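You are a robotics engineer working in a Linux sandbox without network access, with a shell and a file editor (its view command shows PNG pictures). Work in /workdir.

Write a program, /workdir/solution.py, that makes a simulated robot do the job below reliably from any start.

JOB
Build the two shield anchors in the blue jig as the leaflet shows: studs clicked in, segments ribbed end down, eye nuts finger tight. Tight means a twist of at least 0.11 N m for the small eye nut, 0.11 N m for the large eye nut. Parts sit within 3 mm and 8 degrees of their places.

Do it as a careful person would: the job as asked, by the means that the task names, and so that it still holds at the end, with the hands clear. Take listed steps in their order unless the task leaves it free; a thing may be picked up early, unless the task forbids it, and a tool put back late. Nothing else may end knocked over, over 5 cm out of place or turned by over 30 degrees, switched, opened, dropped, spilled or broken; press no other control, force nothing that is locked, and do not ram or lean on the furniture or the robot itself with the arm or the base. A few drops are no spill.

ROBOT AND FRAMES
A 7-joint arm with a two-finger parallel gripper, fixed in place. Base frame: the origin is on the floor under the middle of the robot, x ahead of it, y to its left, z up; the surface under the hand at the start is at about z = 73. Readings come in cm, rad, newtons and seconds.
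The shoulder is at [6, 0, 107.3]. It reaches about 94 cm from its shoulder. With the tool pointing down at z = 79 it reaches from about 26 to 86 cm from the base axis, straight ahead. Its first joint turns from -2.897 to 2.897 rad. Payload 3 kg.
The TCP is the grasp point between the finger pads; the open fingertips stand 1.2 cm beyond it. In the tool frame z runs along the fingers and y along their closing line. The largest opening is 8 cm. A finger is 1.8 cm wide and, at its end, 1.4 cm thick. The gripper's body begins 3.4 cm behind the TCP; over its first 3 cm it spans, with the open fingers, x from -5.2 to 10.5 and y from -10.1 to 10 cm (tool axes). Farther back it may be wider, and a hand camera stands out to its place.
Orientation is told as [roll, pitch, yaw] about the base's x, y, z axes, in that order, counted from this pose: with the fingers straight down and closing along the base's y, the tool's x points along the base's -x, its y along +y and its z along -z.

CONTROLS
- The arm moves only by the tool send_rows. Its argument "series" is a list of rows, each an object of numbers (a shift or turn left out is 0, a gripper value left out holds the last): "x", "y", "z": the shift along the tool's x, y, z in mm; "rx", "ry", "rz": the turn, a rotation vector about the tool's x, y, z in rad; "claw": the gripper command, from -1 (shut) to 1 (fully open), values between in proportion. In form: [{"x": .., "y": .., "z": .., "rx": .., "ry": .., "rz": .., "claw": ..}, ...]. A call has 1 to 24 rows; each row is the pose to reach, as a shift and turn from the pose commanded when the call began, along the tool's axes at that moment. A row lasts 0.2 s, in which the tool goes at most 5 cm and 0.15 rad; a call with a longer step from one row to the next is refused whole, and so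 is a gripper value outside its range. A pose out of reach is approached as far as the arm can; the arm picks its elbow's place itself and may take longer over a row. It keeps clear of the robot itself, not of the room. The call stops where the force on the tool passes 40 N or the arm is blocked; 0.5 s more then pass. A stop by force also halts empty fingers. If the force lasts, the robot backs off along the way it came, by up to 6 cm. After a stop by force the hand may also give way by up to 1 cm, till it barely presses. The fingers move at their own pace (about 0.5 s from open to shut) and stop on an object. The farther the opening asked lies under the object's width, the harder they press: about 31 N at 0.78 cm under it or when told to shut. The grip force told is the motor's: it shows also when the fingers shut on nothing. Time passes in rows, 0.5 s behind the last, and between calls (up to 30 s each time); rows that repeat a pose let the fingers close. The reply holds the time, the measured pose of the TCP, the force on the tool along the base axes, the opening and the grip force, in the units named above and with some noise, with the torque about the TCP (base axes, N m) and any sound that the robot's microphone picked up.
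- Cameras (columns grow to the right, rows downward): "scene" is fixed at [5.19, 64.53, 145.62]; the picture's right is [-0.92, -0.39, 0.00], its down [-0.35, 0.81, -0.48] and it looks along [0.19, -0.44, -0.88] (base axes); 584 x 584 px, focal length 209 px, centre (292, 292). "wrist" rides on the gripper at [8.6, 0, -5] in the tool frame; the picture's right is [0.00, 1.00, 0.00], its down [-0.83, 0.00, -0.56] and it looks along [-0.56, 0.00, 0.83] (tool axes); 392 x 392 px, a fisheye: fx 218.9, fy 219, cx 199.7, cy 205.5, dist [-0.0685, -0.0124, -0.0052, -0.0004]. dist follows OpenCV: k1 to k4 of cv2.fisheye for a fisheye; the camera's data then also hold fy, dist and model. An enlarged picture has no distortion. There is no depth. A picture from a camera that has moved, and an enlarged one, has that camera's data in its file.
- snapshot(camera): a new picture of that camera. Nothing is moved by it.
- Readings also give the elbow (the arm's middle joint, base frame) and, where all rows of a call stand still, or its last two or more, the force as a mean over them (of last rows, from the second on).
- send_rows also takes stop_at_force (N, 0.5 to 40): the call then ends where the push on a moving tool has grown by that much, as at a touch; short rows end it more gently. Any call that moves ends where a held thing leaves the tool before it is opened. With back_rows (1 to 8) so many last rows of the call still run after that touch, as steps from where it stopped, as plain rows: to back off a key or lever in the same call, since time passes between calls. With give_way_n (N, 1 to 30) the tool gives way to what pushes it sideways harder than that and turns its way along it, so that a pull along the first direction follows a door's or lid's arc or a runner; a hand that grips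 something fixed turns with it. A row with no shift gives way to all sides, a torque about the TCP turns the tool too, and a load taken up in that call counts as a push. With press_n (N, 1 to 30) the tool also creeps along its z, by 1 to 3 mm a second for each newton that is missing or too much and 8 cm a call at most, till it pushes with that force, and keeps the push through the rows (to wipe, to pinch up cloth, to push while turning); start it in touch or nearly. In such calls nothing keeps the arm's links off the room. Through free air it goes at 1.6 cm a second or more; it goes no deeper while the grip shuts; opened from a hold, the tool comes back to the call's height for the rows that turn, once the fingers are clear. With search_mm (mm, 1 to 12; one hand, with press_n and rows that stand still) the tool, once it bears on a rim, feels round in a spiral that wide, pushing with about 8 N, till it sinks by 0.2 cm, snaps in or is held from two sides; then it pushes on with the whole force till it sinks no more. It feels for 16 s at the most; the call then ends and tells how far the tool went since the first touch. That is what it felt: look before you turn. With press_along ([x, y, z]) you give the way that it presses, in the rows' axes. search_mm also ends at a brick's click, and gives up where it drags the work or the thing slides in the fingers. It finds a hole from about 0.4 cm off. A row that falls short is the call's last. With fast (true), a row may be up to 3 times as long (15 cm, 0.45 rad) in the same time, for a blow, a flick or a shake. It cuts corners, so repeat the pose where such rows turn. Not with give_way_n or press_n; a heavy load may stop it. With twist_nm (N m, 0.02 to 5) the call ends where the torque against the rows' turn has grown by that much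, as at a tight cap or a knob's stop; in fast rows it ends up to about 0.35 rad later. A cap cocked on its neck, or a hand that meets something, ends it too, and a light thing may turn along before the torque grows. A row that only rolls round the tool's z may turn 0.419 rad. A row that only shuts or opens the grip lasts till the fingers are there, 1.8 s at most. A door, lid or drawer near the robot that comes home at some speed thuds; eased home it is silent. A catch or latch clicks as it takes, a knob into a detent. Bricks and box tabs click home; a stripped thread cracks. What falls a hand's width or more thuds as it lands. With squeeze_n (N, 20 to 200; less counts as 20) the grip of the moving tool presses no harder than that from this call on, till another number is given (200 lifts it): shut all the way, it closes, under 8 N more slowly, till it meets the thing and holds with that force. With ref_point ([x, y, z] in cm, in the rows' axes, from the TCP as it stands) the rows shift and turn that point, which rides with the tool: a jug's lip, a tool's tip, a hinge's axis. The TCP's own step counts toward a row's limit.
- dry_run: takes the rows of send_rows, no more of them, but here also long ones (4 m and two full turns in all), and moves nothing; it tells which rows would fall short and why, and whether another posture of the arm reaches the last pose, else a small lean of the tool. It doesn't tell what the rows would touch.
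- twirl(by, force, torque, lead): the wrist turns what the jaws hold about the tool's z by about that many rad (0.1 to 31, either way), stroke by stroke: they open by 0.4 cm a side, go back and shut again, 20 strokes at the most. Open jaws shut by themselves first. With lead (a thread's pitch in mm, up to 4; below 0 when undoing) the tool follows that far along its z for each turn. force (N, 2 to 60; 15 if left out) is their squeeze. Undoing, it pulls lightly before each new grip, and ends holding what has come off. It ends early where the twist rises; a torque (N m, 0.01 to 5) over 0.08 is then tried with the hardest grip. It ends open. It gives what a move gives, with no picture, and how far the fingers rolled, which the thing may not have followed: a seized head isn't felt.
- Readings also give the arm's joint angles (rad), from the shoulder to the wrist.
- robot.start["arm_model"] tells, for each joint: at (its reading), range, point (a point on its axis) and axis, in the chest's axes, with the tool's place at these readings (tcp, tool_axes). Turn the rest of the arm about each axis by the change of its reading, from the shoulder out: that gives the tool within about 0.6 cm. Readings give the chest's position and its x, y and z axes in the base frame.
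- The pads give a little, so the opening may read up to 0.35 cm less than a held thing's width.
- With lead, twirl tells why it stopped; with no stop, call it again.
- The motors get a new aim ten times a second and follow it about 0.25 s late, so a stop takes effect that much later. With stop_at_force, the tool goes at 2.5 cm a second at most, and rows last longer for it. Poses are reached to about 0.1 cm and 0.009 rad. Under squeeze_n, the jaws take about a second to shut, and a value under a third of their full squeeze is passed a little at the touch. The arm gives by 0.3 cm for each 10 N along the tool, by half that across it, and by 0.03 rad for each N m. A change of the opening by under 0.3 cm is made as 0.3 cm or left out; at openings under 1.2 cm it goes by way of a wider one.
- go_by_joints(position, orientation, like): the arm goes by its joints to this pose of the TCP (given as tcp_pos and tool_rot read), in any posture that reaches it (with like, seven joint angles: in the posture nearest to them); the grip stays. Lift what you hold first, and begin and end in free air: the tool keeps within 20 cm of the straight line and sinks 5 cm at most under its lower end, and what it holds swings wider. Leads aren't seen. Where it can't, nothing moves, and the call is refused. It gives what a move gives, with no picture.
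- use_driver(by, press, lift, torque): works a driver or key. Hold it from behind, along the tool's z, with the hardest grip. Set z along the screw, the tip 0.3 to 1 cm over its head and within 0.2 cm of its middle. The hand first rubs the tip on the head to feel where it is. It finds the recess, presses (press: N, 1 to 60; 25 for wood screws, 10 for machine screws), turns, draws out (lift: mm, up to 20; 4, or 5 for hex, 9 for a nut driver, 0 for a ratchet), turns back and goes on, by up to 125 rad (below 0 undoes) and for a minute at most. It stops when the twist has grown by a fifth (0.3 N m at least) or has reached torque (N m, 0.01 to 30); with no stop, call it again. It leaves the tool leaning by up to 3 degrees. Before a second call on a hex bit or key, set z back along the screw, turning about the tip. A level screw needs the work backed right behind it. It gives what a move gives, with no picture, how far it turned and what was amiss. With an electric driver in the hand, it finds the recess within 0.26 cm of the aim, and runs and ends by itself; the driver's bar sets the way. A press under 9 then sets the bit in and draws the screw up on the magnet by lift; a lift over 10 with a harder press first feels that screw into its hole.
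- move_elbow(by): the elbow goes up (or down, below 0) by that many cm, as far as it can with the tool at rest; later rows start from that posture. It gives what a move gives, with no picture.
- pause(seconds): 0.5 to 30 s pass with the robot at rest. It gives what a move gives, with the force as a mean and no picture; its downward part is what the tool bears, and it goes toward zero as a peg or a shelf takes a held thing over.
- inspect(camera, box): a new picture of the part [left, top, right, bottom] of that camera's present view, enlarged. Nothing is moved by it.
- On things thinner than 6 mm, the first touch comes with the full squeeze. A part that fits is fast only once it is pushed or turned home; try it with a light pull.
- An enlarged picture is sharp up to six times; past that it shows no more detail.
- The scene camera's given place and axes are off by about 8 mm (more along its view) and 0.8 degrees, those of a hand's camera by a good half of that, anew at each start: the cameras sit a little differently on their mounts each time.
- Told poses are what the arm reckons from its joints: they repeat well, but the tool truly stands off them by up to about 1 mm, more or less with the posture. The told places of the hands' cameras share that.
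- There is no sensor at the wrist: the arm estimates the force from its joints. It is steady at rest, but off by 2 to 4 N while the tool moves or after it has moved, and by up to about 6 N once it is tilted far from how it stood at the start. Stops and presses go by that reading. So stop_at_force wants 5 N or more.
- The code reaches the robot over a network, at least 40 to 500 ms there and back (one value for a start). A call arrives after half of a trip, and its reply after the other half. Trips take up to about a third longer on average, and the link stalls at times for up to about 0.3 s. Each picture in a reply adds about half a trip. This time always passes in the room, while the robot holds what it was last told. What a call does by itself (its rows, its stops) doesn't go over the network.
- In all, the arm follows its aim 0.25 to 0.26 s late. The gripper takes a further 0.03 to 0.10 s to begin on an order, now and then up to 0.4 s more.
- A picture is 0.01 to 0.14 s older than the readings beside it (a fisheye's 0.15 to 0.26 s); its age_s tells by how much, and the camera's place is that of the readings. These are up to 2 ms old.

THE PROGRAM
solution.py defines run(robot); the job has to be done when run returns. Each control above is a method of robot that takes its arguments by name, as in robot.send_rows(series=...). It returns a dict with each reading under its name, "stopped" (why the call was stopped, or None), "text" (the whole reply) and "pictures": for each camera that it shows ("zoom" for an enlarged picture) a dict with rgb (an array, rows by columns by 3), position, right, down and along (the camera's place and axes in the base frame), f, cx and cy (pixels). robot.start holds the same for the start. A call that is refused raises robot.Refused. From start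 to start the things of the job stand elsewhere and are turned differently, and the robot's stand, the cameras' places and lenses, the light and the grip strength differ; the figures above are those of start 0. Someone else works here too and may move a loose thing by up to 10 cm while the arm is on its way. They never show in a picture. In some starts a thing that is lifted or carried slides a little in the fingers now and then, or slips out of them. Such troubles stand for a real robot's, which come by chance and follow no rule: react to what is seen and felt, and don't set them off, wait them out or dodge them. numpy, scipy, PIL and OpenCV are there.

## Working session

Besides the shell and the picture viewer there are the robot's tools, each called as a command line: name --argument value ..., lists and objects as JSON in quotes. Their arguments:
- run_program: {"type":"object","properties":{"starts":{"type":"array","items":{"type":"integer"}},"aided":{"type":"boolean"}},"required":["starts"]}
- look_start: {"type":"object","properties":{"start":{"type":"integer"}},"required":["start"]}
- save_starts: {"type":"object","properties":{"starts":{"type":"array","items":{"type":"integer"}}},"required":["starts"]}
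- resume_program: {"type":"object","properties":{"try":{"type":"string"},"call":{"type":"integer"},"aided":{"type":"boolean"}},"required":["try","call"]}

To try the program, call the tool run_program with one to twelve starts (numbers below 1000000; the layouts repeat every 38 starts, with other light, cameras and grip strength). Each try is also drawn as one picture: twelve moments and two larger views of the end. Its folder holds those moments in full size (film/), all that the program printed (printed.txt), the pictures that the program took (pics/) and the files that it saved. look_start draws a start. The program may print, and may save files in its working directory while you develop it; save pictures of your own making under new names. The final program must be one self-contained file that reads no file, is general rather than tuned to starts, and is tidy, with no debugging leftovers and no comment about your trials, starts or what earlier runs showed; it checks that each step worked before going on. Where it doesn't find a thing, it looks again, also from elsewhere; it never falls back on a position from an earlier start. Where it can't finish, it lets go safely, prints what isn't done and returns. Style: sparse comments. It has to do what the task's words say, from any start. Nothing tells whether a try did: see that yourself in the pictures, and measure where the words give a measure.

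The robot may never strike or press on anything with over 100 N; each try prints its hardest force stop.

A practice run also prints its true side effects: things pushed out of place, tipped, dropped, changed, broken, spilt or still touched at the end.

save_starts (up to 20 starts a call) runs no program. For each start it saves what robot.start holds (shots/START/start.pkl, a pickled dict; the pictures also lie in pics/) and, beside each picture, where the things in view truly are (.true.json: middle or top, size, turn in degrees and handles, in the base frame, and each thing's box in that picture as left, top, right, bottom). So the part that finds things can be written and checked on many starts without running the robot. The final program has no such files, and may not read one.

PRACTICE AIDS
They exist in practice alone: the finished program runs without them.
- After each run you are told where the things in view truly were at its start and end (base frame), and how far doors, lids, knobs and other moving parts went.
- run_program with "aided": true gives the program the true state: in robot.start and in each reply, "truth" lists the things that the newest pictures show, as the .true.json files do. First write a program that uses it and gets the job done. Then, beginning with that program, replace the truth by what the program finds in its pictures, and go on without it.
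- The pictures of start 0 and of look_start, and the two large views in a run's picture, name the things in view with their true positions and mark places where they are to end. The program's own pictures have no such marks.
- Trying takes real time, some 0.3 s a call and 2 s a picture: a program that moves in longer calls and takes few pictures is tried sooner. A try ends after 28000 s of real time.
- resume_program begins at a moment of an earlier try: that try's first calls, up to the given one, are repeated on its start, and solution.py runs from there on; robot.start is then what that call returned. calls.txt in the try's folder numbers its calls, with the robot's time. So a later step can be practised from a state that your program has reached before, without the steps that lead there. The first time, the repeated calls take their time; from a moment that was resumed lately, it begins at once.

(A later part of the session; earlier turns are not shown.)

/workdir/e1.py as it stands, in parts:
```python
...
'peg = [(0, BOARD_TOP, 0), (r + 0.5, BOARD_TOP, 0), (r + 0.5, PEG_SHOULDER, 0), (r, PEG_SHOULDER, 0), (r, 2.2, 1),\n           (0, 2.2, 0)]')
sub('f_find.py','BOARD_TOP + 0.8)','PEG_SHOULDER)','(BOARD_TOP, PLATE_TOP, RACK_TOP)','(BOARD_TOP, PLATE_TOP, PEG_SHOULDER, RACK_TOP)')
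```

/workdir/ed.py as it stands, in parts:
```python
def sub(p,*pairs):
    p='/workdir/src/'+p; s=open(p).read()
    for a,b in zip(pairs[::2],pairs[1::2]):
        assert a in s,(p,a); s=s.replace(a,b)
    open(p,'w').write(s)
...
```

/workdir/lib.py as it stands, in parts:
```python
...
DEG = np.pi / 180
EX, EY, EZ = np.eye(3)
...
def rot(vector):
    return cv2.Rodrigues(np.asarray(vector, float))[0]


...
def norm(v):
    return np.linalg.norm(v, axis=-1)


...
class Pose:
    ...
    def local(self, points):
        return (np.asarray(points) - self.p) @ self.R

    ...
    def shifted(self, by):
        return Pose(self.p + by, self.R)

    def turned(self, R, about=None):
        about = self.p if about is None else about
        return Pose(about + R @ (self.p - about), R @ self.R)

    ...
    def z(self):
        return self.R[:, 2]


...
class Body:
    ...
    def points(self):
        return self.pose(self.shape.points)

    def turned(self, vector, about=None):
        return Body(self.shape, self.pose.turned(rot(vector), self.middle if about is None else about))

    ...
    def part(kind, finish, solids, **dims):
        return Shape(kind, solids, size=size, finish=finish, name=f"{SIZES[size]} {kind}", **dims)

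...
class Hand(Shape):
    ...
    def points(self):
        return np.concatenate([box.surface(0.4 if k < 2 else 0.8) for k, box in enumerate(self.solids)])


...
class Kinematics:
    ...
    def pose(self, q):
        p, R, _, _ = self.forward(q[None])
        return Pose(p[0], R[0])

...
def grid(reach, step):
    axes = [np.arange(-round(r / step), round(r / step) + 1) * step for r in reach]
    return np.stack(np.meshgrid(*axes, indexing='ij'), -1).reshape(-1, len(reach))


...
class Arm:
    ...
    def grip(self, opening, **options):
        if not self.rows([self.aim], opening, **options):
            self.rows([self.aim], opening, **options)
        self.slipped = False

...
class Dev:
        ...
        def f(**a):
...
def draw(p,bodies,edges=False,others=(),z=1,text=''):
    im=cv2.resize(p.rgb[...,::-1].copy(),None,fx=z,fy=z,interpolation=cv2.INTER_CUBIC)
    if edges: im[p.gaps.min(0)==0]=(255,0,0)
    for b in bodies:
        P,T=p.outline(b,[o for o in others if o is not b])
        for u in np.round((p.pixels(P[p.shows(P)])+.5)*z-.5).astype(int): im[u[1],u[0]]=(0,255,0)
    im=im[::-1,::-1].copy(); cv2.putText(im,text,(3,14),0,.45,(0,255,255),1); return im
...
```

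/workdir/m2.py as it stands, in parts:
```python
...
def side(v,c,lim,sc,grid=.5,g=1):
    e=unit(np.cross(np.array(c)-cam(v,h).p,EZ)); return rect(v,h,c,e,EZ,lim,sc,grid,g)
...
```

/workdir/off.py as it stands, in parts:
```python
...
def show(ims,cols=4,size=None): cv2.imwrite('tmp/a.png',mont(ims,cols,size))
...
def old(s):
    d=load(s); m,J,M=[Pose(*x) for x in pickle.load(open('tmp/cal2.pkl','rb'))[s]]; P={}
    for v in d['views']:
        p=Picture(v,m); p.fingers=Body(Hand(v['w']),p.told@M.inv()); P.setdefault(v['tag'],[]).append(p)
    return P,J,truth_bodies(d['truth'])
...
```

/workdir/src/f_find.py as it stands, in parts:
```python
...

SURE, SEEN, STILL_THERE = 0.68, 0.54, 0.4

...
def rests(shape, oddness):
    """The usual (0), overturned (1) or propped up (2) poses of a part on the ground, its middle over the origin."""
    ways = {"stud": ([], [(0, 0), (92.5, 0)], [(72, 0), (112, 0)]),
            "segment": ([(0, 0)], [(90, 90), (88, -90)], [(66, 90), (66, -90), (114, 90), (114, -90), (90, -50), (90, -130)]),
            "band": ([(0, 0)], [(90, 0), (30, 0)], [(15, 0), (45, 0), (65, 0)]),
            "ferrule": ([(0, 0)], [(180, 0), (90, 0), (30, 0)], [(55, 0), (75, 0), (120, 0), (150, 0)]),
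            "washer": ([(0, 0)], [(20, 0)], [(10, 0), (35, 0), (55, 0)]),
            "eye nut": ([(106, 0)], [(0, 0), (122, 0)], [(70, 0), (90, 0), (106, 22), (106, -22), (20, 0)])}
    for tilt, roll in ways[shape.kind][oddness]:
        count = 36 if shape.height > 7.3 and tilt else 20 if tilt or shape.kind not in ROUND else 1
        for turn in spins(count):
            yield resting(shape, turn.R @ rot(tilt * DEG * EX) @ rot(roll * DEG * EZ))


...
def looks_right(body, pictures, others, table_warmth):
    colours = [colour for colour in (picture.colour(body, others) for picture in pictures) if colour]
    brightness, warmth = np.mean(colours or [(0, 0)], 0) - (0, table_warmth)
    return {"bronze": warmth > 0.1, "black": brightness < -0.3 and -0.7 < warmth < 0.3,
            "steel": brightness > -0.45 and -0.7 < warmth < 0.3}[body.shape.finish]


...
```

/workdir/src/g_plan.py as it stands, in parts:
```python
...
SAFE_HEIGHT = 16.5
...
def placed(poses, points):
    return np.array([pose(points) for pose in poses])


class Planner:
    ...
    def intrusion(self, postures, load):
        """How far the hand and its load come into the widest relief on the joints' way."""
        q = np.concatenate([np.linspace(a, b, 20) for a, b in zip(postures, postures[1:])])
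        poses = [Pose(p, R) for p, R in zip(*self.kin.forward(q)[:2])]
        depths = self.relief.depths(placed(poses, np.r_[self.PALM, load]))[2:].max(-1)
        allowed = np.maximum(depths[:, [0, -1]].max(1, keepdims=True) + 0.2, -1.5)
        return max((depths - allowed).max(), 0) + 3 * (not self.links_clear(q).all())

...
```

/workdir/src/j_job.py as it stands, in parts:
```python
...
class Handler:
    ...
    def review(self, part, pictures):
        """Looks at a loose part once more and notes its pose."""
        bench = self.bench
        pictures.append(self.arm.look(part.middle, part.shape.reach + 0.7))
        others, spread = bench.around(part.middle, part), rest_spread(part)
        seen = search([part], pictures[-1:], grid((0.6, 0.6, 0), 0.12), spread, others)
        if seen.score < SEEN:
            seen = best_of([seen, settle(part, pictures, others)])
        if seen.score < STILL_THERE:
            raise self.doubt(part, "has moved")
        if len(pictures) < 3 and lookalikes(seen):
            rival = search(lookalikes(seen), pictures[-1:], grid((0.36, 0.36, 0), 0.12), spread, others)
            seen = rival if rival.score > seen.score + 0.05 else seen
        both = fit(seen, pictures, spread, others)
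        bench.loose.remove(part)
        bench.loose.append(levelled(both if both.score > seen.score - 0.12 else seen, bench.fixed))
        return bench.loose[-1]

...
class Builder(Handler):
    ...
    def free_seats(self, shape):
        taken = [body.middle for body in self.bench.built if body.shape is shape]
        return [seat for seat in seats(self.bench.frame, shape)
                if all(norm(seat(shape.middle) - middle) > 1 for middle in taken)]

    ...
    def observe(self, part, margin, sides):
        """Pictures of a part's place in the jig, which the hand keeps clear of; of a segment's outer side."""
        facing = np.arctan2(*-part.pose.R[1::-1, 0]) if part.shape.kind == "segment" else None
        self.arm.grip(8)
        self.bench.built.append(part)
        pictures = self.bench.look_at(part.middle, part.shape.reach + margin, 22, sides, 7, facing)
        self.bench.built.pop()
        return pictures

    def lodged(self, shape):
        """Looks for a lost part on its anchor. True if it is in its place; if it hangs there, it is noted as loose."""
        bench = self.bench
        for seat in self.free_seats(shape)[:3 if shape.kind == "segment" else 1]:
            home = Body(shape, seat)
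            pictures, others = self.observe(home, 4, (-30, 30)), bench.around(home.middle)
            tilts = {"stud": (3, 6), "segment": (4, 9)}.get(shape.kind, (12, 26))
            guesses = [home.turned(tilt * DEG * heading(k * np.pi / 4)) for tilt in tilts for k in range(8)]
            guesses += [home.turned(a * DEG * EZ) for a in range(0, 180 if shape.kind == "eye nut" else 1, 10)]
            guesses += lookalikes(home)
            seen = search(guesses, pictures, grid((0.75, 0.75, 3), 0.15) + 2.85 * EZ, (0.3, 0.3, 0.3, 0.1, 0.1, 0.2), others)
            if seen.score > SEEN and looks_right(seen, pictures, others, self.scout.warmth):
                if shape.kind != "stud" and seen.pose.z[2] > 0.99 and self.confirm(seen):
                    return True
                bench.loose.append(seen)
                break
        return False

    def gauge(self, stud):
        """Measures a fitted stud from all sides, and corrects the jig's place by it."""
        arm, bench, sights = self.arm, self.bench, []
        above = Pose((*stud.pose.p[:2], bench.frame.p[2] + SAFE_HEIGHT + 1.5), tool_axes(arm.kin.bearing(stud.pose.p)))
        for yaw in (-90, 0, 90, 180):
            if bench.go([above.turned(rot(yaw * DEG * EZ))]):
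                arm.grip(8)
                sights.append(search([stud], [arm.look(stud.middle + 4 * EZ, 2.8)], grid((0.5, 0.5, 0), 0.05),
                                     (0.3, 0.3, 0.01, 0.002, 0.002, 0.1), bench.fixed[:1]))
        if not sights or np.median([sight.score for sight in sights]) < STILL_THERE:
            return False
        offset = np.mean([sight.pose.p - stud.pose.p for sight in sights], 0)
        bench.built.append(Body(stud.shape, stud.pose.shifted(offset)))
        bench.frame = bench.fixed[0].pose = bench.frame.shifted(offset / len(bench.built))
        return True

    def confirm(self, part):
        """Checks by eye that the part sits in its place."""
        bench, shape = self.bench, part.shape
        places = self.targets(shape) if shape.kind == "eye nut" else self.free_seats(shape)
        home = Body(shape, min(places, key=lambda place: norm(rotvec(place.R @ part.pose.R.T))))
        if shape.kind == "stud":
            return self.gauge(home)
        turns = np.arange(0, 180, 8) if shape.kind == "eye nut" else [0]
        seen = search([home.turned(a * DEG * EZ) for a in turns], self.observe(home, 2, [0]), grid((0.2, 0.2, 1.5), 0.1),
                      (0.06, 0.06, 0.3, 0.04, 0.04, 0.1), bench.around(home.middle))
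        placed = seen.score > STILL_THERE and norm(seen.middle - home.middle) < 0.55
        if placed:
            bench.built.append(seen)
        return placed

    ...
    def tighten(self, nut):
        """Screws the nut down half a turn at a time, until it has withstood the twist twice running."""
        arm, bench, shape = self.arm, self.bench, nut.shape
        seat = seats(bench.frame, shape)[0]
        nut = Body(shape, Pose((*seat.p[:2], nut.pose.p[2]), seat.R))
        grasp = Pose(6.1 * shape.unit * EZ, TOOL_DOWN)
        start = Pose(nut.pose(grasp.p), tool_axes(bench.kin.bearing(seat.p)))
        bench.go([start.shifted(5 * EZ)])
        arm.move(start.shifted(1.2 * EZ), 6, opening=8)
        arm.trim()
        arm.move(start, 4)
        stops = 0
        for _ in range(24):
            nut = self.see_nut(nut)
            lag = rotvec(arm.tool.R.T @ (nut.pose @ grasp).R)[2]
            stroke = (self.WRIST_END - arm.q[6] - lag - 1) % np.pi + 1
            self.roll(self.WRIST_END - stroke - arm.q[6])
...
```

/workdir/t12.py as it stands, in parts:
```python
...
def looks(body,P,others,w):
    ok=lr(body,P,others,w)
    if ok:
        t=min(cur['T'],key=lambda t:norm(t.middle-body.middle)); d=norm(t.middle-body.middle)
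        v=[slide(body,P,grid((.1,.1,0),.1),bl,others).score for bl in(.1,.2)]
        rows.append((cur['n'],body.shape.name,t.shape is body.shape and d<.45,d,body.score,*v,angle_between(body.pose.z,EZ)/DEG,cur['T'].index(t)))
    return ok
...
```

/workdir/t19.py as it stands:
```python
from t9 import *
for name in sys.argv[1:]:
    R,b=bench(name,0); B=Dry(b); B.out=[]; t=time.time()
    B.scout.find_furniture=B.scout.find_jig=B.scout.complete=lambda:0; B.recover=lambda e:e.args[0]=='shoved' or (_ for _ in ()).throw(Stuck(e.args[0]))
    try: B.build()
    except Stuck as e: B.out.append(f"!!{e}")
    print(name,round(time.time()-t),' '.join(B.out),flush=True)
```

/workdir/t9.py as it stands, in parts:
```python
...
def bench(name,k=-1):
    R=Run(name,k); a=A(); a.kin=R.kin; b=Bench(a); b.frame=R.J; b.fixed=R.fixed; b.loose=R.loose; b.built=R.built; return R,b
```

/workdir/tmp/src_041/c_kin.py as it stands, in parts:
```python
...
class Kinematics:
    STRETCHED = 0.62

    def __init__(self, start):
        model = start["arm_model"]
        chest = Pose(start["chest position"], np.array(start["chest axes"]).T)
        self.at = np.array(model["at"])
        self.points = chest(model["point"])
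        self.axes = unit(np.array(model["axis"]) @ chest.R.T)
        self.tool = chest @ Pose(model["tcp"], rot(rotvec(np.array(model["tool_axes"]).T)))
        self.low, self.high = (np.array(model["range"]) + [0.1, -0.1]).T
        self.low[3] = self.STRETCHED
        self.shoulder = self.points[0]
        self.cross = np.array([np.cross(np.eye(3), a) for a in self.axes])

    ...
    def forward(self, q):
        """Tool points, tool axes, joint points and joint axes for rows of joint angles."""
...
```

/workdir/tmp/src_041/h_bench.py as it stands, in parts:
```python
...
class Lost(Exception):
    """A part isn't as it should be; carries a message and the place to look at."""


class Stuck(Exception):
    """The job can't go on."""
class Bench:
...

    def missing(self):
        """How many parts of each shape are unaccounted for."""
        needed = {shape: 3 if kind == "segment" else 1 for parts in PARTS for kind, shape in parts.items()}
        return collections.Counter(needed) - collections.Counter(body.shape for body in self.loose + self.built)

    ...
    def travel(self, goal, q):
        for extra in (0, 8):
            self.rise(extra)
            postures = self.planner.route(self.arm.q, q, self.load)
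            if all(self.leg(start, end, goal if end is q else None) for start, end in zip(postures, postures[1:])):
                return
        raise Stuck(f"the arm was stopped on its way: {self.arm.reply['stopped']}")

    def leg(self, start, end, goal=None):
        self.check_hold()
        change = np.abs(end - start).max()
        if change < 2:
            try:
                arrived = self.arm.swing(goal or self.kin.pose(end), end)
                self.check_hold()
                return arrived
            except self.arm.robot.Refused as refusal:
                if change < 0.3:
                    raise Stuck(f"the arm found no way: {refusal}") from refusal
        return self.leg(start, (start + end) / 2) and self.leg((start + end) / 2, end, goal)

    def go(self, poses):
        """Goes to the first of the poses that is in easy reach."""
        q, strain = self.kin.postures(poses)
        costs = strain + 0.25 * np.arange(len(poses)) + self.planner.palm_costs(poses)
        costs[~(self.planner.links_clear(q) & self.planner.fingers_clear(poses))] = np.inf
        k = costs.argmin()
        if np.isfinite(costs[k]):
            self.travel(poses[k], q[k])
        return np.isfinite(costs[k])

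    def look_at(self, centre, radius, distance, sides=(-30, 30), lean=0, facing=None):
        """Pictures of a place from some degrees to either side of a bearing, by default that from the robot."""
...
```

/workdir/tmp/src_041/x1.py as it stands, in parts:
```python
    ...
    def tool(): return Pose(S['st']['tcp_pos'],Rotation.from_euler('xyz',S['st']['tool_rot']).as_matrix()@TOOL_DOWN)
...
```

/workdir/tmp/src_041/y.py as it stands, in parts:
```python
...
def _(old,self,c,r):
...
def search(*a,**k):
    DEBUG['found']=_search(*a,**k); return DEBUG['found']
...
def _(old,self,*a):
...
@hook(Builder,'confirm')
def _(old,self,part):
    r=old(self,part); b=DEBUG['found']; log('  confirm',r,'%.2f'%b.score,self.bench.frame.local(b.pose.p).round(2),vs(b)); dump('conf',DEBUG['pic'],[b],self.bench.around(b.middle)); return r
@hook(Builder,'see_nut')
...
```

```bash
cd /workdir && cp -r src tmp/src_043 && cat > tmp/e.py <<'E'
from ed import *
sub('c_kin.py','    STRETCHED = 0.62\n','    ELBOW_LEAST, WRIST_LEAST = 0.62, 0.25\n',
 'self.low[3] = self.STRETCHED','self.low[[3, 5]] = self.ELBOW_LEAST, self.WRIST_LEAST')
sub('g_plan.py','''        """How far the hand and its load come into the widest relief on the joints' way."""''',
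'''        """How far the hand and its load sag, or come into the widened relief, on the joints' way."""''',
'''        poses = [Pose(p, R) for p, R in zip(*self.kin.forward(q)[:2])]
        depths = self.relief.depths(placed(poses, np.r_[self.PALM, load]))[2:].max(-1)
''','''        points = placed(map(Pose, *self.kin.forward(q)[:2]), np.r_[self.PALM, load])
        sags = self.frame.p[2] + SAFE_HEIGHT - 4 - points[..., 2]
        depths = np.r_[self.relief.depths(points)[2:], [sags]].max(-1)
''')
sub('h_bench.py','''                    raise Stuck(f"the arm found no way: {refusal}") from refusal''',
'''                    raise Lost("the arm found no way", self.arm.tool.p) from refusal''',
'''        k = costs.argmin()
        if np.isfinite(costs[k]):
            self.travel(poses[k], q[k])
        return np.isfinite(costs[k])
''','''        for k in np.argsort(costs)[:min(np.isfinite(costs).sum(), 3)]:
            with contextlib.suppress(Lost):
                self.travel(poses[k], q[k])
                return True
        return False
''',
'''"""A part isn't as it should be; carries a message and the place to look at."""''',
'''"""A step went wrong and can be tried again; carries a message and the place to look at."""''',
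'''    def missing(self):''','''    @contextlib.contextmanager
    def minding(self, part):
        """Keeps the hand clear of a part that is not yet known to be there."""
        self.built.append(part)
        yield
        self.built.remove(part)

    def missing(self):''')
sub('j_job.py','''        self.bench.built.append(part)
        pictures = self.bench.look_at(part.middle, part.shape.reach + margin, 22, sides, 7, facing)
        self.bench.built.pop()
        return pictures
''','''        with self.bench.minding(part):
            return self.bench.look_at(part.middle, part.shape.reach + margin, 22, sides, 7, facing)
''','''        """Pictures of a part's place in the jig, which the hand keeps clear of; of a segment's outer side."""''',
'''        """Pictures of a part's place in the jig; those of a segment show its outer side."""''',
'''            if bench.go([above.turned(rot(yaw * DEG * EZ))]):
                arm.grip(8)
''','''            with bench.minding(stud):
                arrived = bench.go([above.turned(rot(yaw * DEG * EZ))])
            if arrived:
                arm.grip(8)
''',
'''        bench.go([start.shifted(5 * EZ)])
''','''        if not bench.go([start.shifted(height * EZ) for height in (5, 7)]):
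            raise Stuck(f"the {shape.name} can't be reached on its stud")
''')
E
python tmp/e.py && ./mk.sh && cat t6.py | head -60; grep -n "lodged\|RECOVER\|collect\|confirm" runs/043_start11/log.txt | cut -c1-260
```

```text
from off import *
from survey import things
JJ=pickle.load(open('tmp/JJ.pkl','rb'))
def world(s):
    J=Pose(*JJ[s]); T=truth_bodies(things(s)); kin=Kinematics(pickle.load(open(f'shots/{s}/start.pkl','rb')))
    fixed=[Body(JIG,J),Body(CHEST,J@Pose((-46.6,1,21.9))),Body(LEAFLET,J@Pose((0,21,.7),rot(60*DEG*EX)))]
    for z in (0,1):
        g={k:[t for t in T if t.shape is PARTS[z][k]] for k in('stud','washer')}
        if g['stud'] and g['washer']:
            a,b=g['stud'][0].pose.p,g['washer'][0].pose.p; yaw=np.arctan2(*(a-b)[1::-1])-np.arctan2(8,.5); R=rot(yaw*EZ)
            fixed.insert(1+z,Body(BOARDS[z],Pose([*(b-R@[7,0,0])[:2],73],R)))
    return J,T,kin,fixed
class A: pass
class Dry(Builder):
    out=[]
    def pick(s,plan):
        b=s.bench; s.plan=plan; s.failed.append(plan.grasp); b.loose.remove(plan.part); b.held=centred(Body(plan.part.shape,plan.station.pose.inv()@plan.part.pose),plan.grasp.pose.p); return True
    seize=pick
    def drag(s,by):
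        s.out.append('DRAG:'+s.tag()+str(by.round())); s.t=s.plan.part.pose.shifted(by); s.bench.loose.append(s.let_go())
    def shove(s,pl):
        part,st,op,shift,tp=pl; shift=shift-unit(shift); b=s.bench; s.out.append(f'SHOVE{op}'+'t'*tp+str((b.frame.R.T@shift).round()[:2])); b.loose.remove(part); g=np.random.default_rng(len(s.out))
        for k in range(200):
            q=part.turned(g.normal(0,.35)*EZ); q=Body(q.shape,q.pose.shifted(shift*g.uniform(.7,1)+g.normal(0,.5+k/100,3)*[1,1,0])); P=q.points
            q=Body(q.shape,q.pose.shifted(-np.min(P[:,2]-ground(b.fixed,P)[:,2])*EZ))
            if min(o.distance(q.points+.15*EZ).min() for o in b.bodies)>0 and np.ptp(ground(b.fixed,q.points)[:,2])<.1+k/100: break
        b.loose.append(q); raise Lost('shoved',q.middle)
    def carry(s,targets):
        st=s.bench.planner.put(s.bench.held,targets)
        if not st: raise Stuck('noput')
        s.t=targets[st.index]; return s.t
    def tag(s):
        p=s.plan.part; return f"{'sL'[p.shape.size]}{p.shape.kind[:3]}{s.plan.cost:.1f}"
    def set_down(s,targets):
        s.parked.append(s.carry(targets).p); s.out.append('RE:'+s.tag()+str(s.bench.frame.local(s.t.p).round(1)).replace(' ',',').replace(',,',',')); s.bench.loose.append(s.let_go())
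    def insert(s,*a):
        if s.plan.cost>3.5: s.out.append(s.tag())
        return True
    def lodged(s,*a): return False
    def let_go(s): p=Body(s.bench.held.shape,s.t); s.bench.held=None; return p
    def confirm(s,p): s.bench.built.append(Body(p.shape,min(s.free_seats(p.shape),key=lambda x:norm(rotvec(x.R@p.pose.R.T))))); return True
    def tighten(s,n): pass
    def inspect(s,*a): pass
if __name__=='__main__':
  for s in map(int,sys.argv[1:]):
    J,T,kin,fixed=world(s); t=time.time(); a=A(); a.kin=kin; b=Bench(a); b.frame=J; b.fixed=fixed; b.loose=T; B=Dry(b); B.out=[]
    B.scout.find_furniture=B.scout.find_jig=B.scout.complete=lambda:0; B.recover=lambda e:(_ for _ in ()).throw(Stuck(e.args[0]))
    for S in b.missing().elements(): b.loose.append(Body(S,lay_downs(S)[0][0].shifted(next(b.planner.free_spots(1)))))
    try: B.build()
    except Stuck as e: B.out.append(f"!!{e} {[(J.local(x.middle).round()[:2].tolist(),round(kin.radius(x.middle))) for x in b.loose if x.shape.name in str(e)]} sh{J.local(kin.shoulder).round()[:2]}")
    print(s,round(time.time()-t),' '.join(B.out),flush=True)
2:[162] collect: missing [] cpu 22 settles 25 wrong [] 
9:[178] RECOVER the small stud slipped out
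10:[251] collect: missing [] cpu 26 settles 26 wrong [] [('small stud', 0.78, [42.3, 56.3, 74.0], 93)]
30:[313]   confirm True 0.71 [-6.53  0.03  1.4 ] err[0.   0.08 0.  ] tilt 0/0
37:[330] RECOVER the large stud slipped out
38:[403] collect: missing [] cpu 34 settles 27 wrong [] [('large stud', 0.76, [52.9, 45.3, 74.3], 93)]
60:[464]   confirm True 0.67 [ 6.44 -0.04  1.4 ] err[-0.05  0.06 -0.05] tilt 0/0
69:[494]   confirm True 0.70 [-6.47 -0.01  3.01] err[-0.02  0.    0.01] tilt 1/0
78:[524]   confirm True 0.66 [-6.57  0.11  2.83] err[-0.    0.16 -0.2 ] tilt 2/2
87:[552]   confirm True 0.72 [-6.51 -0.05  3.2 ] err[-0.03  0.09  0.18] tilt 1/0
96:[581]   confirm True 0.75 [ 6.52 -0.03  3.19] err[0.02 0.05 0.16] tilt 1/0
105:[610]   confirm True 0.62 [ 6.41 -0.06  2.81] err[ 0.09  0.01 -0.2 ] tilt 0/3
112:[626] RECOVER the large segment slipped out
113:[699] collect: missing ['large segment'] cpu 149 settles 109 wrong [] []
114:[704]   lodged large segment 0.54 [ 5.65 -0.04  3.07] err[ 1.14 -1.14  0.02] tilt 2/3
115:[707]   lodged large segment 0.42 [6.48 0.27 3.39] err[-0.44 -1.82  0.39] tilt 0/0
116:[707]   confirm True 0.42 [6.48 0.27 3.39] err[-0.44 -1.82  0.39] tilt 0/0
121:[716] RECOVER the small band has moved
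122:[726] collect: missing [] cpu 152 settles 113 wrong [] [('small band', 0.88, [9.2, 52.7, 73.5], 0)]
129:[742] RECOVER the small band slipped out
130:[751] collect: missing [] cpu 153 settles 115 wrong [] [('small band', 0.89, [14.0, 51.8, 74.4], 0)]
144:[781]   confirm True 0.71 [-6.42 -0.08  6.74] err[-0.08 -0.06  0.04] tilt 2/0
151:[797] RECOVER the large band slipped out
152:[806] collect: missing [] cpu 157 settles 117 wrong [] [('large band', 0.72, [37.5, 31.9, 74.3], 29)]
169:[839]   confirm False 0.28 [6.62 0.15 5.07] err[ 0.22 -0.03 -4.34] tilt 4/167
170:[839] RECOVER the large band isn't in its place
171:[896] collect: missing ['large band'] cpu 177 settles 171 wrong [] []
172:[901]   lodged large band 0.73 [6.27 0.07 9.45] err[-0.09  0.06  0.03] tilt 13/167
185:[930]   confirm False 0.30 [6.58 0.14 5.34] err[ 0.18 -0.01 -4.06] tilt 4/169
186:[930] RECOVER the large band isn't in its place
187:[987] collect: missing ['large band'] cpu 197 settles 223 wrong [] []
188:[992]   lodged large band 0.76 [6.33 0.16 9.38] err[ 0.02  0.1  -0.04] tilt 11/169
201:[1021]   confirm False 0.27 [6.55 0.22 5.07] err[ 0.33  0.08 -4.33] tilt 4/167
202:[1021] RECOVER the large band isn't in its place
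203:[1082] collect: missing ['large band'] cpu 219 settles 280 wrong [] []
204:[1087]   lodged large band 0.77 [6.28 0.11 9.36] err[ 0.04  0.09 -0.06] tilt 13/167
217:[1118]   confirm False 0.29 [6.58 0.13 5.18] err[ 0.18 -0.01 -4.23] tilt 4/169
218:[1118] RECOVER the large band isn't in its place
219:[1175] collect: missing ['large band'] cpu 239 settles 334 wrong [] []
220:[1180]   lodged large band 0.76 [6.4  0.05 9.44] err[-0.01 -0.01  0.02] tilt 10/169
233:[1210]   confirm False 0.23 [6.54 0.22 5.24] err[ 0.21 -0.02 -4.06] tilt 3/166
234:[1210] RECOVER the large band isn't in its place
235:[1267] collect: missing ['large band'] cpu 259 settles 385 wrong [] []
236:[1272]   lodged large band 0.76 [6.28 0.11 9.36] err[-0.05 -0.02  0.04] tilt 14/166
251:[1302]   confirm False 0.25 [6.54 0.22 5.08] err[ 0.21  0.1  -4.33] tilt 3/168
252:[1302] RECOVER the large band isn't in its place
253:[1359] collect: missing ['large band'] cpu 283 settles 442 wrong [] []
254:[1364]   lodged large band 0.76 [6.37 0.12 9.37] err[ 0.    0.05 -0.05] tilt 11/168
267:[1393]   confirm False 0.22 [6.55 0.24 5.19] err[ 0.22  0.09 -4.22] tilt 2/168
268:[1393] RECOVER the large band isn't in its place
269:[1450] collect: missing ['large band'] cpu 305 settles 494 wrong [] []
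270:[1455]   lodged large band 0.75 [6.33 0.12 9.44] err[-0.02  0.07  0.02] tilt 11/168
283:[1486]   confirm False 0.22 [6.54 0.23 5.26] err[ 0.31  0.09 -4.15] tilt 1/167
284:[1486] RECOVER the large band isn't in its place
285:[1543] collect: missing ['large band'] cpu 326 settles 546 wrong [] []
286:[1548]   lodged large band 0.77 [6.29 0.11 9.38] err[ 0.05  0.09 -0.04] tilt 12/167
308:[1591]   confirm False 0.30 [ 6.57 -0.01  5.58] err[ 0.06 -0.11 -3.83] tilt 2/168
309:[1591] RECOVER the large band isn't in its place
310:[1652] collect: missing ['large band'] cpu 351 settles 601 wrong [] []
311:[1657]   lodged large band 0.76 [6.4  0.14 9.32] err[ 0.05  0.04 -0.1 ] tilt 11/168
324:[1688]   confirm False 0.27 [6.53 0.22 5.34] err[ 0.29 -0.02 -3.97] tilt 2/167
325:[1688] RECOVER the large band isn't in its place
326:[1745] collect: missing ['large band'] cpu 373 settles 658 wrong [] []
327:[1750]   lodged large band 0.76 [6.29 0.13 9.37] err[ 0.06 -0.01  0.05] tilt 13/167
342:[1784]   confirm False 0.26 [6.54 0.21 5.19] err[ 0.21  0.08 -4.22] tilt 4/169
343:[1784] RECOVER the large band isn't in its place
344:[1841] collect: missing ['large band'] cpu 393 settles 709 wrong [] []
345:[1846]   lodged large band 0.75 [6.39 0.07 9.42] err[ 0.   -0.01 -0.  ] tilt 11/169
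358:[1875]   confirm False 0.23 [6.54 0.25 5.23] err[ 0.23  0.08 -4.08] tilt 3/167
359:[1875] RECOVER the large band isn't in its place
360:[1932] collect: missing ['large band'] cpu 412 settles 764 wrong [] []
361:[1937]   lodged large band 0.76 [6.34 0.11 9.37] err[-0.02  0.05  0.05] tilt 12/167
376:[1968]   confirm False 0.22 [6.53 0.24 5.2 ] err[ 0.21  0.1  -4.11] tilt 3/166
377:[1968] RECOVER the large band isn't in its place
378:[2025] collect: missing ['large band'] cpu 434 settles 818 wrong [] []
379:[2030]   lodged large band 0.77 [6.32 0.13 9.29] err[-0.01  0.06 -0.03] tilt 13/166
403:[2074]   confirm False 0.24 [6.54 0.22 5.21] err[ 0.21  0.08 -4.2 ] tilt 4/168
404:[2074] RECOVER the large band isn't in its place
405:[2131] collect: missing ['large band'] cpu 454 settles 867 wrong [] []
```

```bash
cd /workdir && export OMP_NUM_THREADS=1 && cat > t22.py <<'E'
from t9 import *
def at(name,n):
    fs=sorted(glob.glob(f'runs/{name}/survey*.pkl')); k=[i for i,f in enumerate(fs) if f.endswith(f'survey_{n:04d}.pkl')][0]
    R,b=bench(name,k)
    nx=[f for f in fs[k:] if f.endswith('m.pkl')]
    return R,b,k,fs
if __name__=='__main__':
    name,lo,hi=sys.argv[1],int(sys.argv[2]),int(sys.argv[3]); R,b,k,fs=at(name,hi)
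    ns=[n for n in R.looks if lo<=n<=hi]
    for n in ns: print(n,R.J.local(R.looks[n]['c']).round(1),R.looks[n]['r'])
    show([cv2.resize(draw(R.pic(n),[],text=str(n)),(330,330),interpolation=cv2.INTER_AREA) for n in ns[:20]],5)
E
python t22.py 043_start11 626 699; grep -n "^\[6[2-9]" runs/043_start11/cands.txt | cut -c1-200 | head -20
```

```text
629 [5.1 1.6 2. ] 17
631 [5.1 1.6 2. ] 17
633 [24.1 12.6  5.3] 8
635 [24.1 12.6  5.3] 8
637 [4.  4.1 2. ] 8
639 [4.  4.1 2. ] 8
641 [ 9.5 -2.7  2. ] 8
643 [ 9.5 -2.7  2. ] 8
645 [-9.1 -3.4  2. ] 8
647 [-9.1 -3.4  2. ] 8
649 [10.5  3.5  2. ] 8
651 [10.5  3.5  2. ] 8
653 [20.5 14.3  2. ] 8
655 [20.5 14.3  2. ] 8
657 [-9.7  3.6  2. ] 8
659 [-9.7  3.6  2. ] 8
661 [20.3 -5.4  2. ] 8
663 [20.3 -5.4  2. ] 8
665 [-3.5  2.8  2. ] 8
667 [-3.5  2.8  2. ] 8
669 [-0.1 -7.6  2. ] 8
671 [-0.1 -7.6  2. ] 8
673 [21.3  7.6  2. ] 8
675 [21.3  7.6  2. ] 8
677 [20.9  2.1  2. ] 8
679 [20.9  2.1  2. ] 8
681 [ 4.6 -3.8  2. ] 8
683 [ 4.6 -3.8  2. ] 8
685 [-11.8  12.    2. ] 8
687 [-11.8  12.    2. ] 8
689 [  1.9 -13.5   2. ] 8
691 [  1.9 -13.5   2. ] 8
693 [ 13.  -13.8   2. ] 8
695 [ 13.  -13.8   2. ] 8
697 [-4.4 -4.1  2. ] 8
699 [-4.4 -4.1  2. ] 8
19:[633, 635] large segment 0.45 vote 0.49 [-0.14  0.59] True false large segment 8.00 [66.  27.1 76.7]
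20:[633, 635] large segment 0.51 vote 0.45 [-0.1   0.58] True false large segment 7.66 [65.8 26.6 77.8]
21:[685, 687] large segment 0.59 vote 0.54 [-0.52  0.55] True false small stud 6.26 [33.9 53.7 74.6]
22:[685, 687] large segment 0.60 vote 0.53 [-0.52  0.55] True false small stud 6.25 [33.9 53.7 74.6]
```

View /workdir/tmp/a.png

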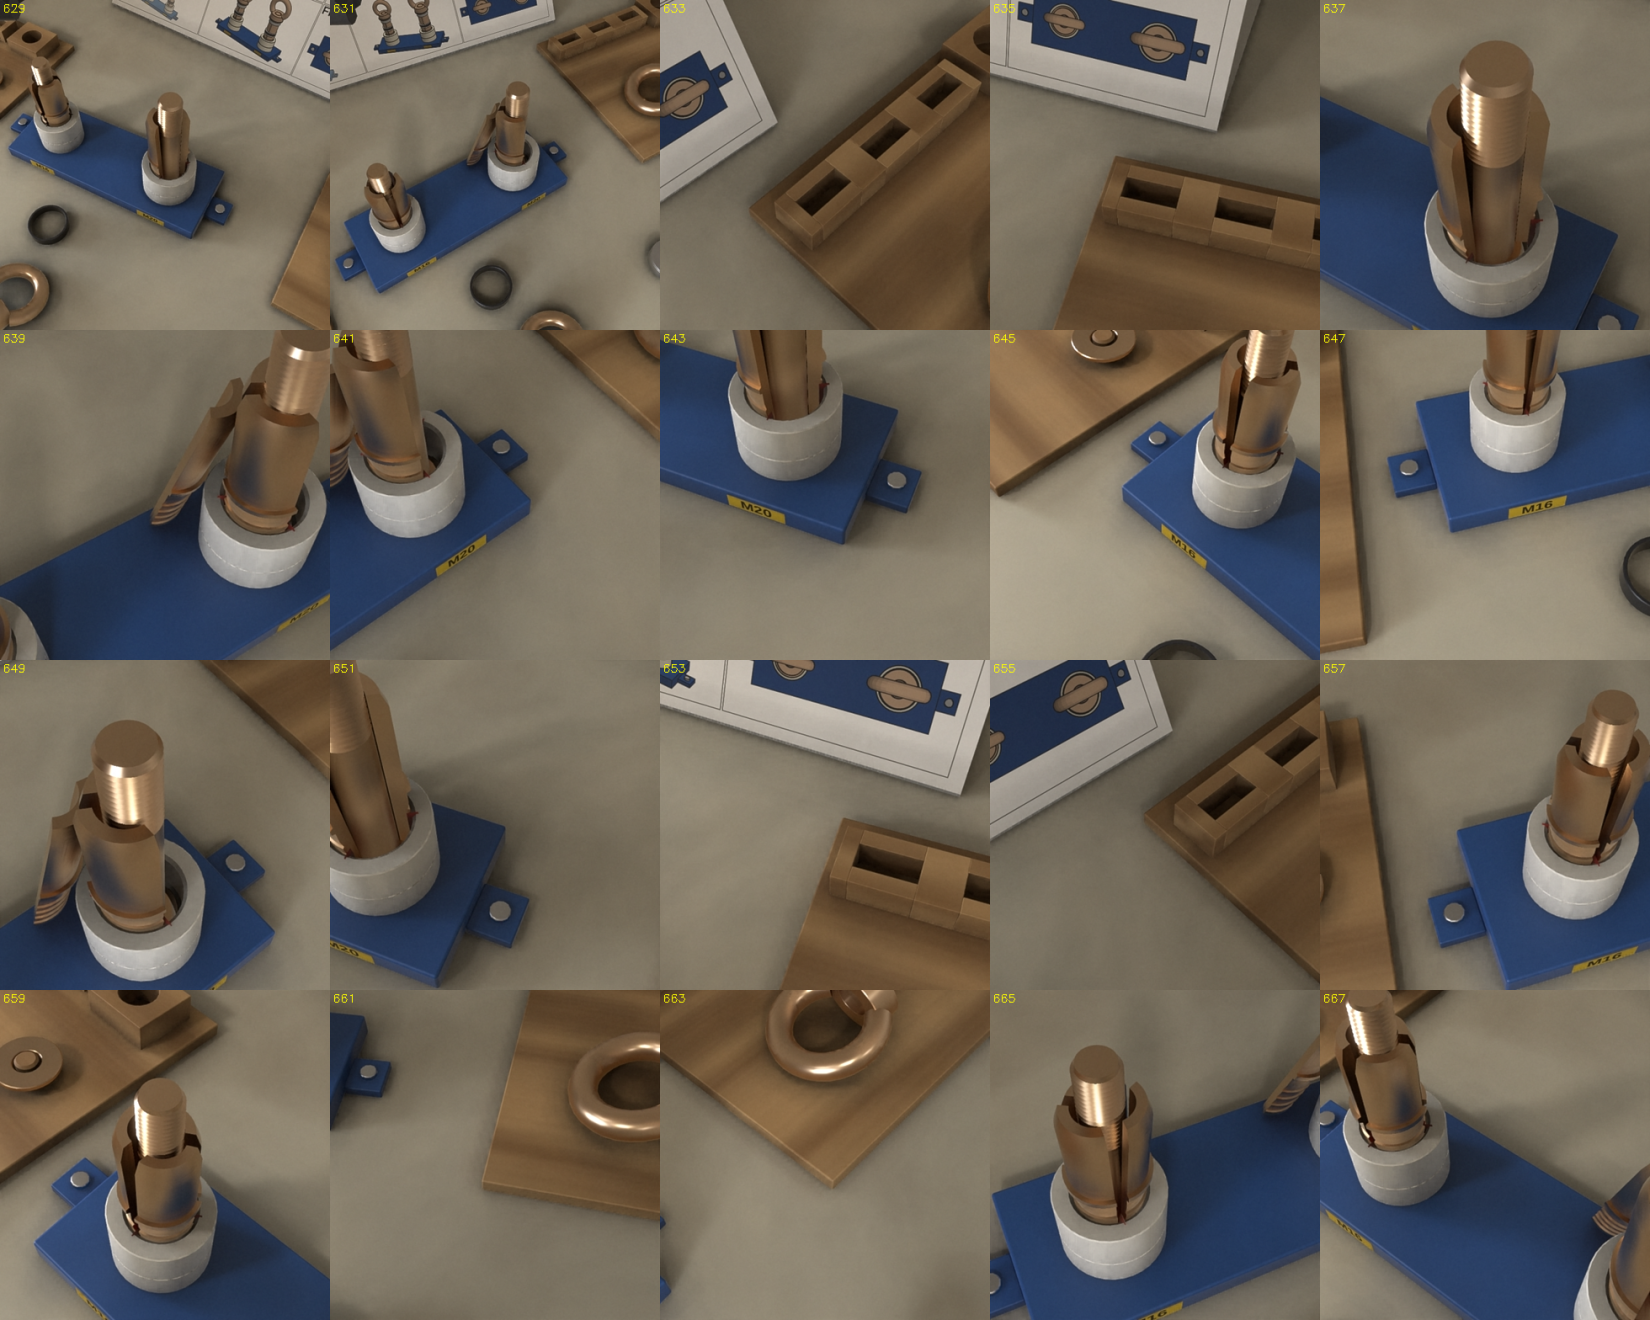

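```bash
cd /workdir && for r in 043_start19 043_start14 043_start28; do echo $r; grep -A3 "collect: missing \['" runs/$r/log.txt | cut -c1-260 | head -24; done
```

```text
043_start19
[491] collect: missing ['small segment'] cpu 102 settles 87 wrong [] [('small segment', 0.9, [18.2, 68.6, 77.5], 0)]
[496]   lodged small segment 0.49 [-6.43 -0.25  2.92] err[ 1.68  0.33 -0.09] tilt 2/0
[501]   lodged small segment 0.41 [-6.96 -0.25  3.67] err[ 0.77 -0.69  0.79] tilt 8/0
[501] pick small segment [-37.1   2.4   4.5] cost 2.6 open 4.3 low 0 lean 60
--
[731] collect: missing ['small segment'] cpu 369 settles 283 wrong [] []
[739]   lodged small segment 0.49 [-6.19 -0.01  3.19] err[0.57 1.68 0.18] tilt 3/0
[883] collect: missing [] cpu 511 settles 432 wrong [] 
[883] pick small segment [-23.1   3.3   3.2] cost 3.0 open 4.3 low 1 lean 0
--
[990] collect: missing ['small segment'] cpu 600 settles 510 wrong [] []
[998]   lodged small segment 0.50 [-6.08 -0.66 10.36] err[ 0.38  0.97 -0.  ] tilt 178/0
[1142] collect: missing [] cpu 630 settles 560 wrong [] 
[1142]   SHOVE small segment [-0.9  6.9  0.5] [7.4 3.  0. ] 0 top cost 0.9
--
[1509] collect: missing ['large segment'] cpu 747 settles 678 wrong [] [('large segment', 0.95, [73.9, 26.7, 78.3], 0), ('large segment', 0.79, [38.8, 29.8, 77.3], 0)]
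[1515]   lodged large segment 0.34 [ 7.   -0.44 12.83] err[9.6  6.55 4.22] tilt 180/0
[1523]   lodged large segment 0.31 [7.37 0.01 4.41] err[8.19 6.2  4.44] tilt 2/0
[1528]   lodged large segment 0.38 [6.12 0.14 5.08] err[8.8  5.54 5.05] tilt 1/0
043_start14
[733] collect: missing ['small segment'] cpu 153 settles 144 wrong [] [('small segment', 0.9, [24.3, 48.1, 77.6], 0), ('small segment', 0.76, [84.3, -5.3, 73.6], 90)]
[742]   lodged small segment 0.43 [-6.43 -1.55  4.99] err[-0.24  1.74 -0.2 ] tilt 9/11
[750]   lodged small segment 0.41 [-5.71  0.2   8.53] err[-0.5   1.85  3.56] tilt 5/11
[755]   lodged small segment 0.60 [-5.43 -0.82  4.83] err[ 0.02  0.08 -0.02] tilt 10/11
--
[1521] collect: missing ['small segment'] cpu 265 settles 269 wrong [] [('small segment', 0.0, [30.5, 54.5, 73.6], 88)]
[1521] EXC Traceback (most recent call last):
  File "solution.py", line 2283, in _
    try: old(self)
043_start28
[381] collect: missing ['large stud'] cpu 45 settles 46 wrong [] []
[386]   lodged large stud 0.30 [6.11 0.98 1.6 ] err[10.7  14.47  6.45] tilt 7/92
[534] collect: missing ['large band'] cpu 219 settles 303 wrong [] 
[682] collect: missing [] cpu 270 settles 435 wrong [] 
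[682] pick large stud [  9.4 -17.5   1.3] cost 2.5 open 4.0 low 0 lean 33
[685]   review 0.64 0.64 [-0.05  0.09  0.01] err[ 0.01 -0.04  0.08] tilt 91/92
--
[1272] collect: missing ['large band'] cpu 338 settles 531 wrong [] []
[1277]   lodged large band 0.44 [6.49 0.05 6.3 ] err[ 11.5  -63.52  77.85] tilt 11/90
[1413] collect: missing ['large band'] cpu 381 settles 643 wrong [] 
[1549] collect: missing [] cpu 407 settles 718 wrong [] 
[1549] pick large band [6.3 2.9 4.5] cost 3.3 open 5.9 low 0 lean 41
[1555]   review LOST 0.20 err[ 13.45 -61.36  75.5 ] tilt 79/90
--
[1605] collect: missing ['large band'] cpu 420 settles 761 wrong [] []
[1610]   lodged large band 0.43 [6.58 0.19 6.45] err[ 11.57 -63.56  77.96] tilt 25/90
[1746] collect: missing [] cpu 455 settles 863 wrong [] 
[1746] pick large band [30.  -1.3  3.3] cost 2.3 open 5.9 low 0 lean 21
--
[1801] collect: missing ['large band'] cpu 468 settles 902 wrong [] []
[1806]   lodged large band 0.43 [6.57 0.24 6.52] err[ 11.59 -63.54  78.01] tilt 28/90
[1942] collect: missing ['large band'] cpu 503 settles 1007 wrong [] 
[2078] collect: missing [] cpu 529 settles 1079 wrong [] 
[2078] pick large band [6.3 2.9 4.5] cost 4.5 open 5.9 low 0 lean 43
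```

```bash
cd /workdir && export OMP_NUM_THREADS=1 && cat > tmp/e.py <<'E'
from ed import *
sub('f_find.py','SURE, SEEN, STILL_THERE = 0.68, 0.54, 0.4','SURE, SEEN, LIKELY, STILL_THERE = 0.68, 0.54, 0.48, 0.4',
'''[(72, 0), (112, 0)]),
            "segment": ([(0, 0)], [(90, 90), (88, -90)], [(66, 90), (66, -90), (114, 90), (114, -90), (90, -50), (90, -130)]),
''','''[(25, 0), (72, 0), (112, 0)]),
            "segment": ([(0, 0)], [(90, 90), (88, -90)],
                        [*itertools.product((25, 66, 114), (90, -90)), (90, -50), (90, -130)]),
''')
sub('j_job.py','''            seen = search(guesses, pictures, grid((0.75, 0.75, 3), 0.15) + 2.85 * EZ, (0.3, 0.3, 0.3, 0.1, 0.1, 0.2), others)
            if seen.score > SEEN and looks_right(seen, pictures, others, self.scout.warmth):
                if shape.kind != "stud" and seen.pose.z[2] > 0.99 and self.confirm(seen):
''','''            shifts = grid((0.75, 0.75, 3), 0.15) + 2.85 * EZ
            seen = search(guesses, pictures, shifts, (0.3, 0.3, 0.3, 0.1, 0.1, 0.2), others)
            if seen.score > least and looks_right(seen, pictures, others, self.scout.warmth):
                if shape.kind != "stud" and seen.pose.z[2] > 0.99 and self.confirm(seen, LIKELY):
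''','''        bench = self.bench
        for seat in self.free_seats(shape)[:3''','''        bench, least = self.bench, SEEN + 0.05 * (shape.kind == "segment")
        for seat in self.free_seats(shape)[:3''',
'    def confirm(self, part):','    def confirm(self, part, least=STILL_THERE):',
'placed = seen.score > STILL_THERE and norm(seen.middle - home.middle) < 0.55\n        if placed:\n            bench.built.append(seen)\n        return placed',
'seated = seen.score > least and norm(seen.middle - home.middle) < 0.55\n        if seated:\n            bench.built.append(seen)\n        return seated')
sub('y.py',"def _(old,self,part):\n    r=old(self,part);","def _(old,self,part,*a):\n    r=old(self,part,*a);")
E
python tmp/e.py && ./mk.sh && (timeout 560 python t6.py $(seq 0 18) > tmp/o0.txt & timeout 560 python t6.py $(seq 19 37) > tmp/o1.txt; wait); cat tmp/o0.txt tmp/o1.txt | cut -c1-200
```

```text
0 10 RE:sseg1.0[-21.4,11.5,,0.,] RE:seye2.0[24.1,-3.6,2.9]
1 9 
2 8 RE:sseg1.0[23.5,-2.3,0.9] RE:Lseg1.4[25.7,-3.7,0.9]
3 8 RE:sseg1.0[-16.2,10.3,,0.,] RE:seye1.7[-24.8,,8.3,,2.,]
4 7 RE:seye2.3[-30.5,-8.,,2.9]
5 6 RE:sseg1.0[-19.2,11.3,,0.,]
6 9 RE:Lseg0.1[27.2,-1.8,0.9] RE:sban0.6[-28.5,-10.,,0.9] RE:sseg1.0[12.5,10.7,0.,]
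7 11 RE:seye0.5[-25.8,-4.3,,2.9] RE:sfer4.6[,0.5,-10.,,-0.,] RE:sseg1.0[-11.2,11.3,,0.,]
8 10 DRAG:Leye4.2[-8. -3.  0.]
9 7 RE:sseg1.0[-29.8,-4.,,0.9] RE:Leye2.2[-25.1,-2.1,,3.4]
10 10 RE:sseg1.0[,23.5,-10.3,,0.9] RE:Leye3.7[-24.,,3.5,,3.4]
11 7 
12 5 
13 8 RE:sseg1.0[,43.5,-11.,,0.,] RE:Leye0.5[25.3,-6.,,3.4]
14 10 RE:Lseg0.3[-0.4,11.9,0.,] RE:sban5.9[13.5,12.,-0.,]
15 6 
16 15 RE:sseg1.0[-7.2,11.3,0.,] !!the small ferrule can't be gripped where it lies [] sh[ -1. -60.]
17 12 RE:sseg1.0[-29.8,-4.,,0.9] RE:seye2.8[-26.8,-2.3,,2.9] RE:Leye0.8[-26.1,-2.1,,3.4]
18 15 RE:seye2.8[-31.5,-1.,,2.9] RE:sseg4.3[,22.8,-11.,,0.9] RE:Lseg3.6[21.4,-5.8,0.3] RE:Lseg1.9[23.7,-9.7,0.9] SHOVE8[-3. -3.] !!shoved [] sh[ -2. -64.]
19 9 RE:seye4.4[,24.2,-11.7,,2.,] RE:sseg1.0[28.5,-1.3,0.9]
20 81 RE:sseg1.3[,45.5,-12.3,,0.,] SHOVE8[-1.  1.] !!shoved [] sh[  7. -64.]
21 5 RE:seye0.4[45.5,9.,,2.,]
22 9 RE:sseg1.0[-3.5,11.7,0.,] Lseg6.4 RE:seye1.4[27.8,-7.3,2.9] RE:Leye0.5[,31.,-12.5,,3.4]
23 10 RE:sseg1.0[20.5,-9.3,0.9] RE:seye2.8[20.8,-2.3,2.9]
24 11 DRAG:Leye6.0[-6.  6.  0.] RE:Leye3.5[-31.9,-1.9,,3.4]
25 11 RE:sseg1.0[-28.2,-8.7,,0.9] SHOVE8[-2.  1.] !!shoved [] sh[-18. -64.]
26 8 RE:Leye1.8[-31.,,-3.5,,3.4]
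27 5 seye3.9
28 6 RE:seye0.8[31.5,6.,,2.,]
29 6 
30 5 seye3.6
31 8 DRAG:Leye5.4[-8.  3.  0.]
32 6 RE:sban5.3[24.5,-4.,,0.9] RE:sseg1.0[-27.8,-9.,,0.9]
33 11 RE:sseg1.0[-23.2,10.3,,0.,] RE:seye3.1[25.5,-8.,,2.9]
34 6 RE:sseg1.0[-6.2,11.3,0.,]
35 6 RE:sseg1.5[-28.2,-2.,,0.9] RE:Leye0.4[-25.1,,0.9,,3.4]
36 9 RE:sseg1.0[-29.8,-11.,,0.9] RE:seye3.1[-25.8,-3.3,,2.9]
37 10 RE:sseg1.0[11.5,12.7,0.,] RE:Lseg1.2[20.6,-6.9,0.9]
```

```bash
cd /workdir && export OMP_NUM_THREADS=1 OPENBLAS_NUM_THREADS=1 && R=($(ls runs | grep -E '^0(35|38|39|41)_')) && (timeout 560 python t19.py ${R[@]:0:24} > tmp/o0.txt & timeout 560 python t19.py ${R[@]:24} > tmp/o1.txt; wait); cat tmp/o0.txt tmp/o1.txt | sed 's/RE:\([a-zA-Z]*\)[^ ]*/RE\1/g' | cut -c1-160
```

```text
035_start10 8 REsseg RELeye
035_start13 13 RELseg DRAG:sban1.6[3. 0. 0.] RELseg SHOVE8t[ 6. -3.] RELfer RELeye
035_start23 9 REsseg REseye
035_start28 6 REsseg REseye
035_start3 3 !!a large segment wasn't found
035_start32 6 REsseg
035_start33 10 REseye REseye
035_start45 13 REsseg REseye
035_start5 3 REsseg !!a large segment wasn't found
035_start56 17 REsseg RELseg RELseg RELseg RELseg REseye
035_start60 11 REsseg Lseg3.7 REseye RELeye
035_start63 15 REsstu RELseg REsfer REseye
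038_start11 8 
038_start12 6 
038_start14 13 RELseg REswas REsban RELseg
038_start15 6 
038_start17 11 REsseg REseye
038_start19 9 REseye REsseg
038_start51 8 RELeye
038_start54 13 REsfer REsseg REseye RELeye
038_start58 105 REsseg SHOVE8[-2.  1.] REseye
038_start6 9 RELseg REsban REsseg
038_start9 8 RELeye
038_start94 16 RELseg REsseg RELseg RELseg RELseg REseye
039_start21 9 REseye DRAG:Lseg2.8[ 3. -8.  0.] RELseg RELseg
039_start26 9 RELseg RELeye
039_start27 4 REsseg seye3.5
039_start29 6 
039_start30 5 REsseg
039_start31 6 RELeye
039_start34 6 REsseg
039_start35 6 REsseg RELeye
039_start36 10 REsseg REseye
039_start37 13 REsseg RELseg REseye
039_start40 8 REsseg RELseg
039_start92 13 REseye REsfer REsseg RELseg RELeye
041_start114 10 REsseg REseye
041_start115 11 REseye
041_start116 8 REsseg RELseg
041_start117 8 REseye RELeye
041_start118 7 REseye
041_start119 6 REsseg
041_start121 11 REsseg REseye
041_start122 9 DRAG:Leye4.2[-8. -3.  0.]
041_start136 10 REsseg Lseg5.0 REseye RELeye
041_start138 12 DRAG:Leye5.7[-6.  6.  0.] RELeye
041_start144 5 REsseg
041_start150 10 REsseg REseye
```

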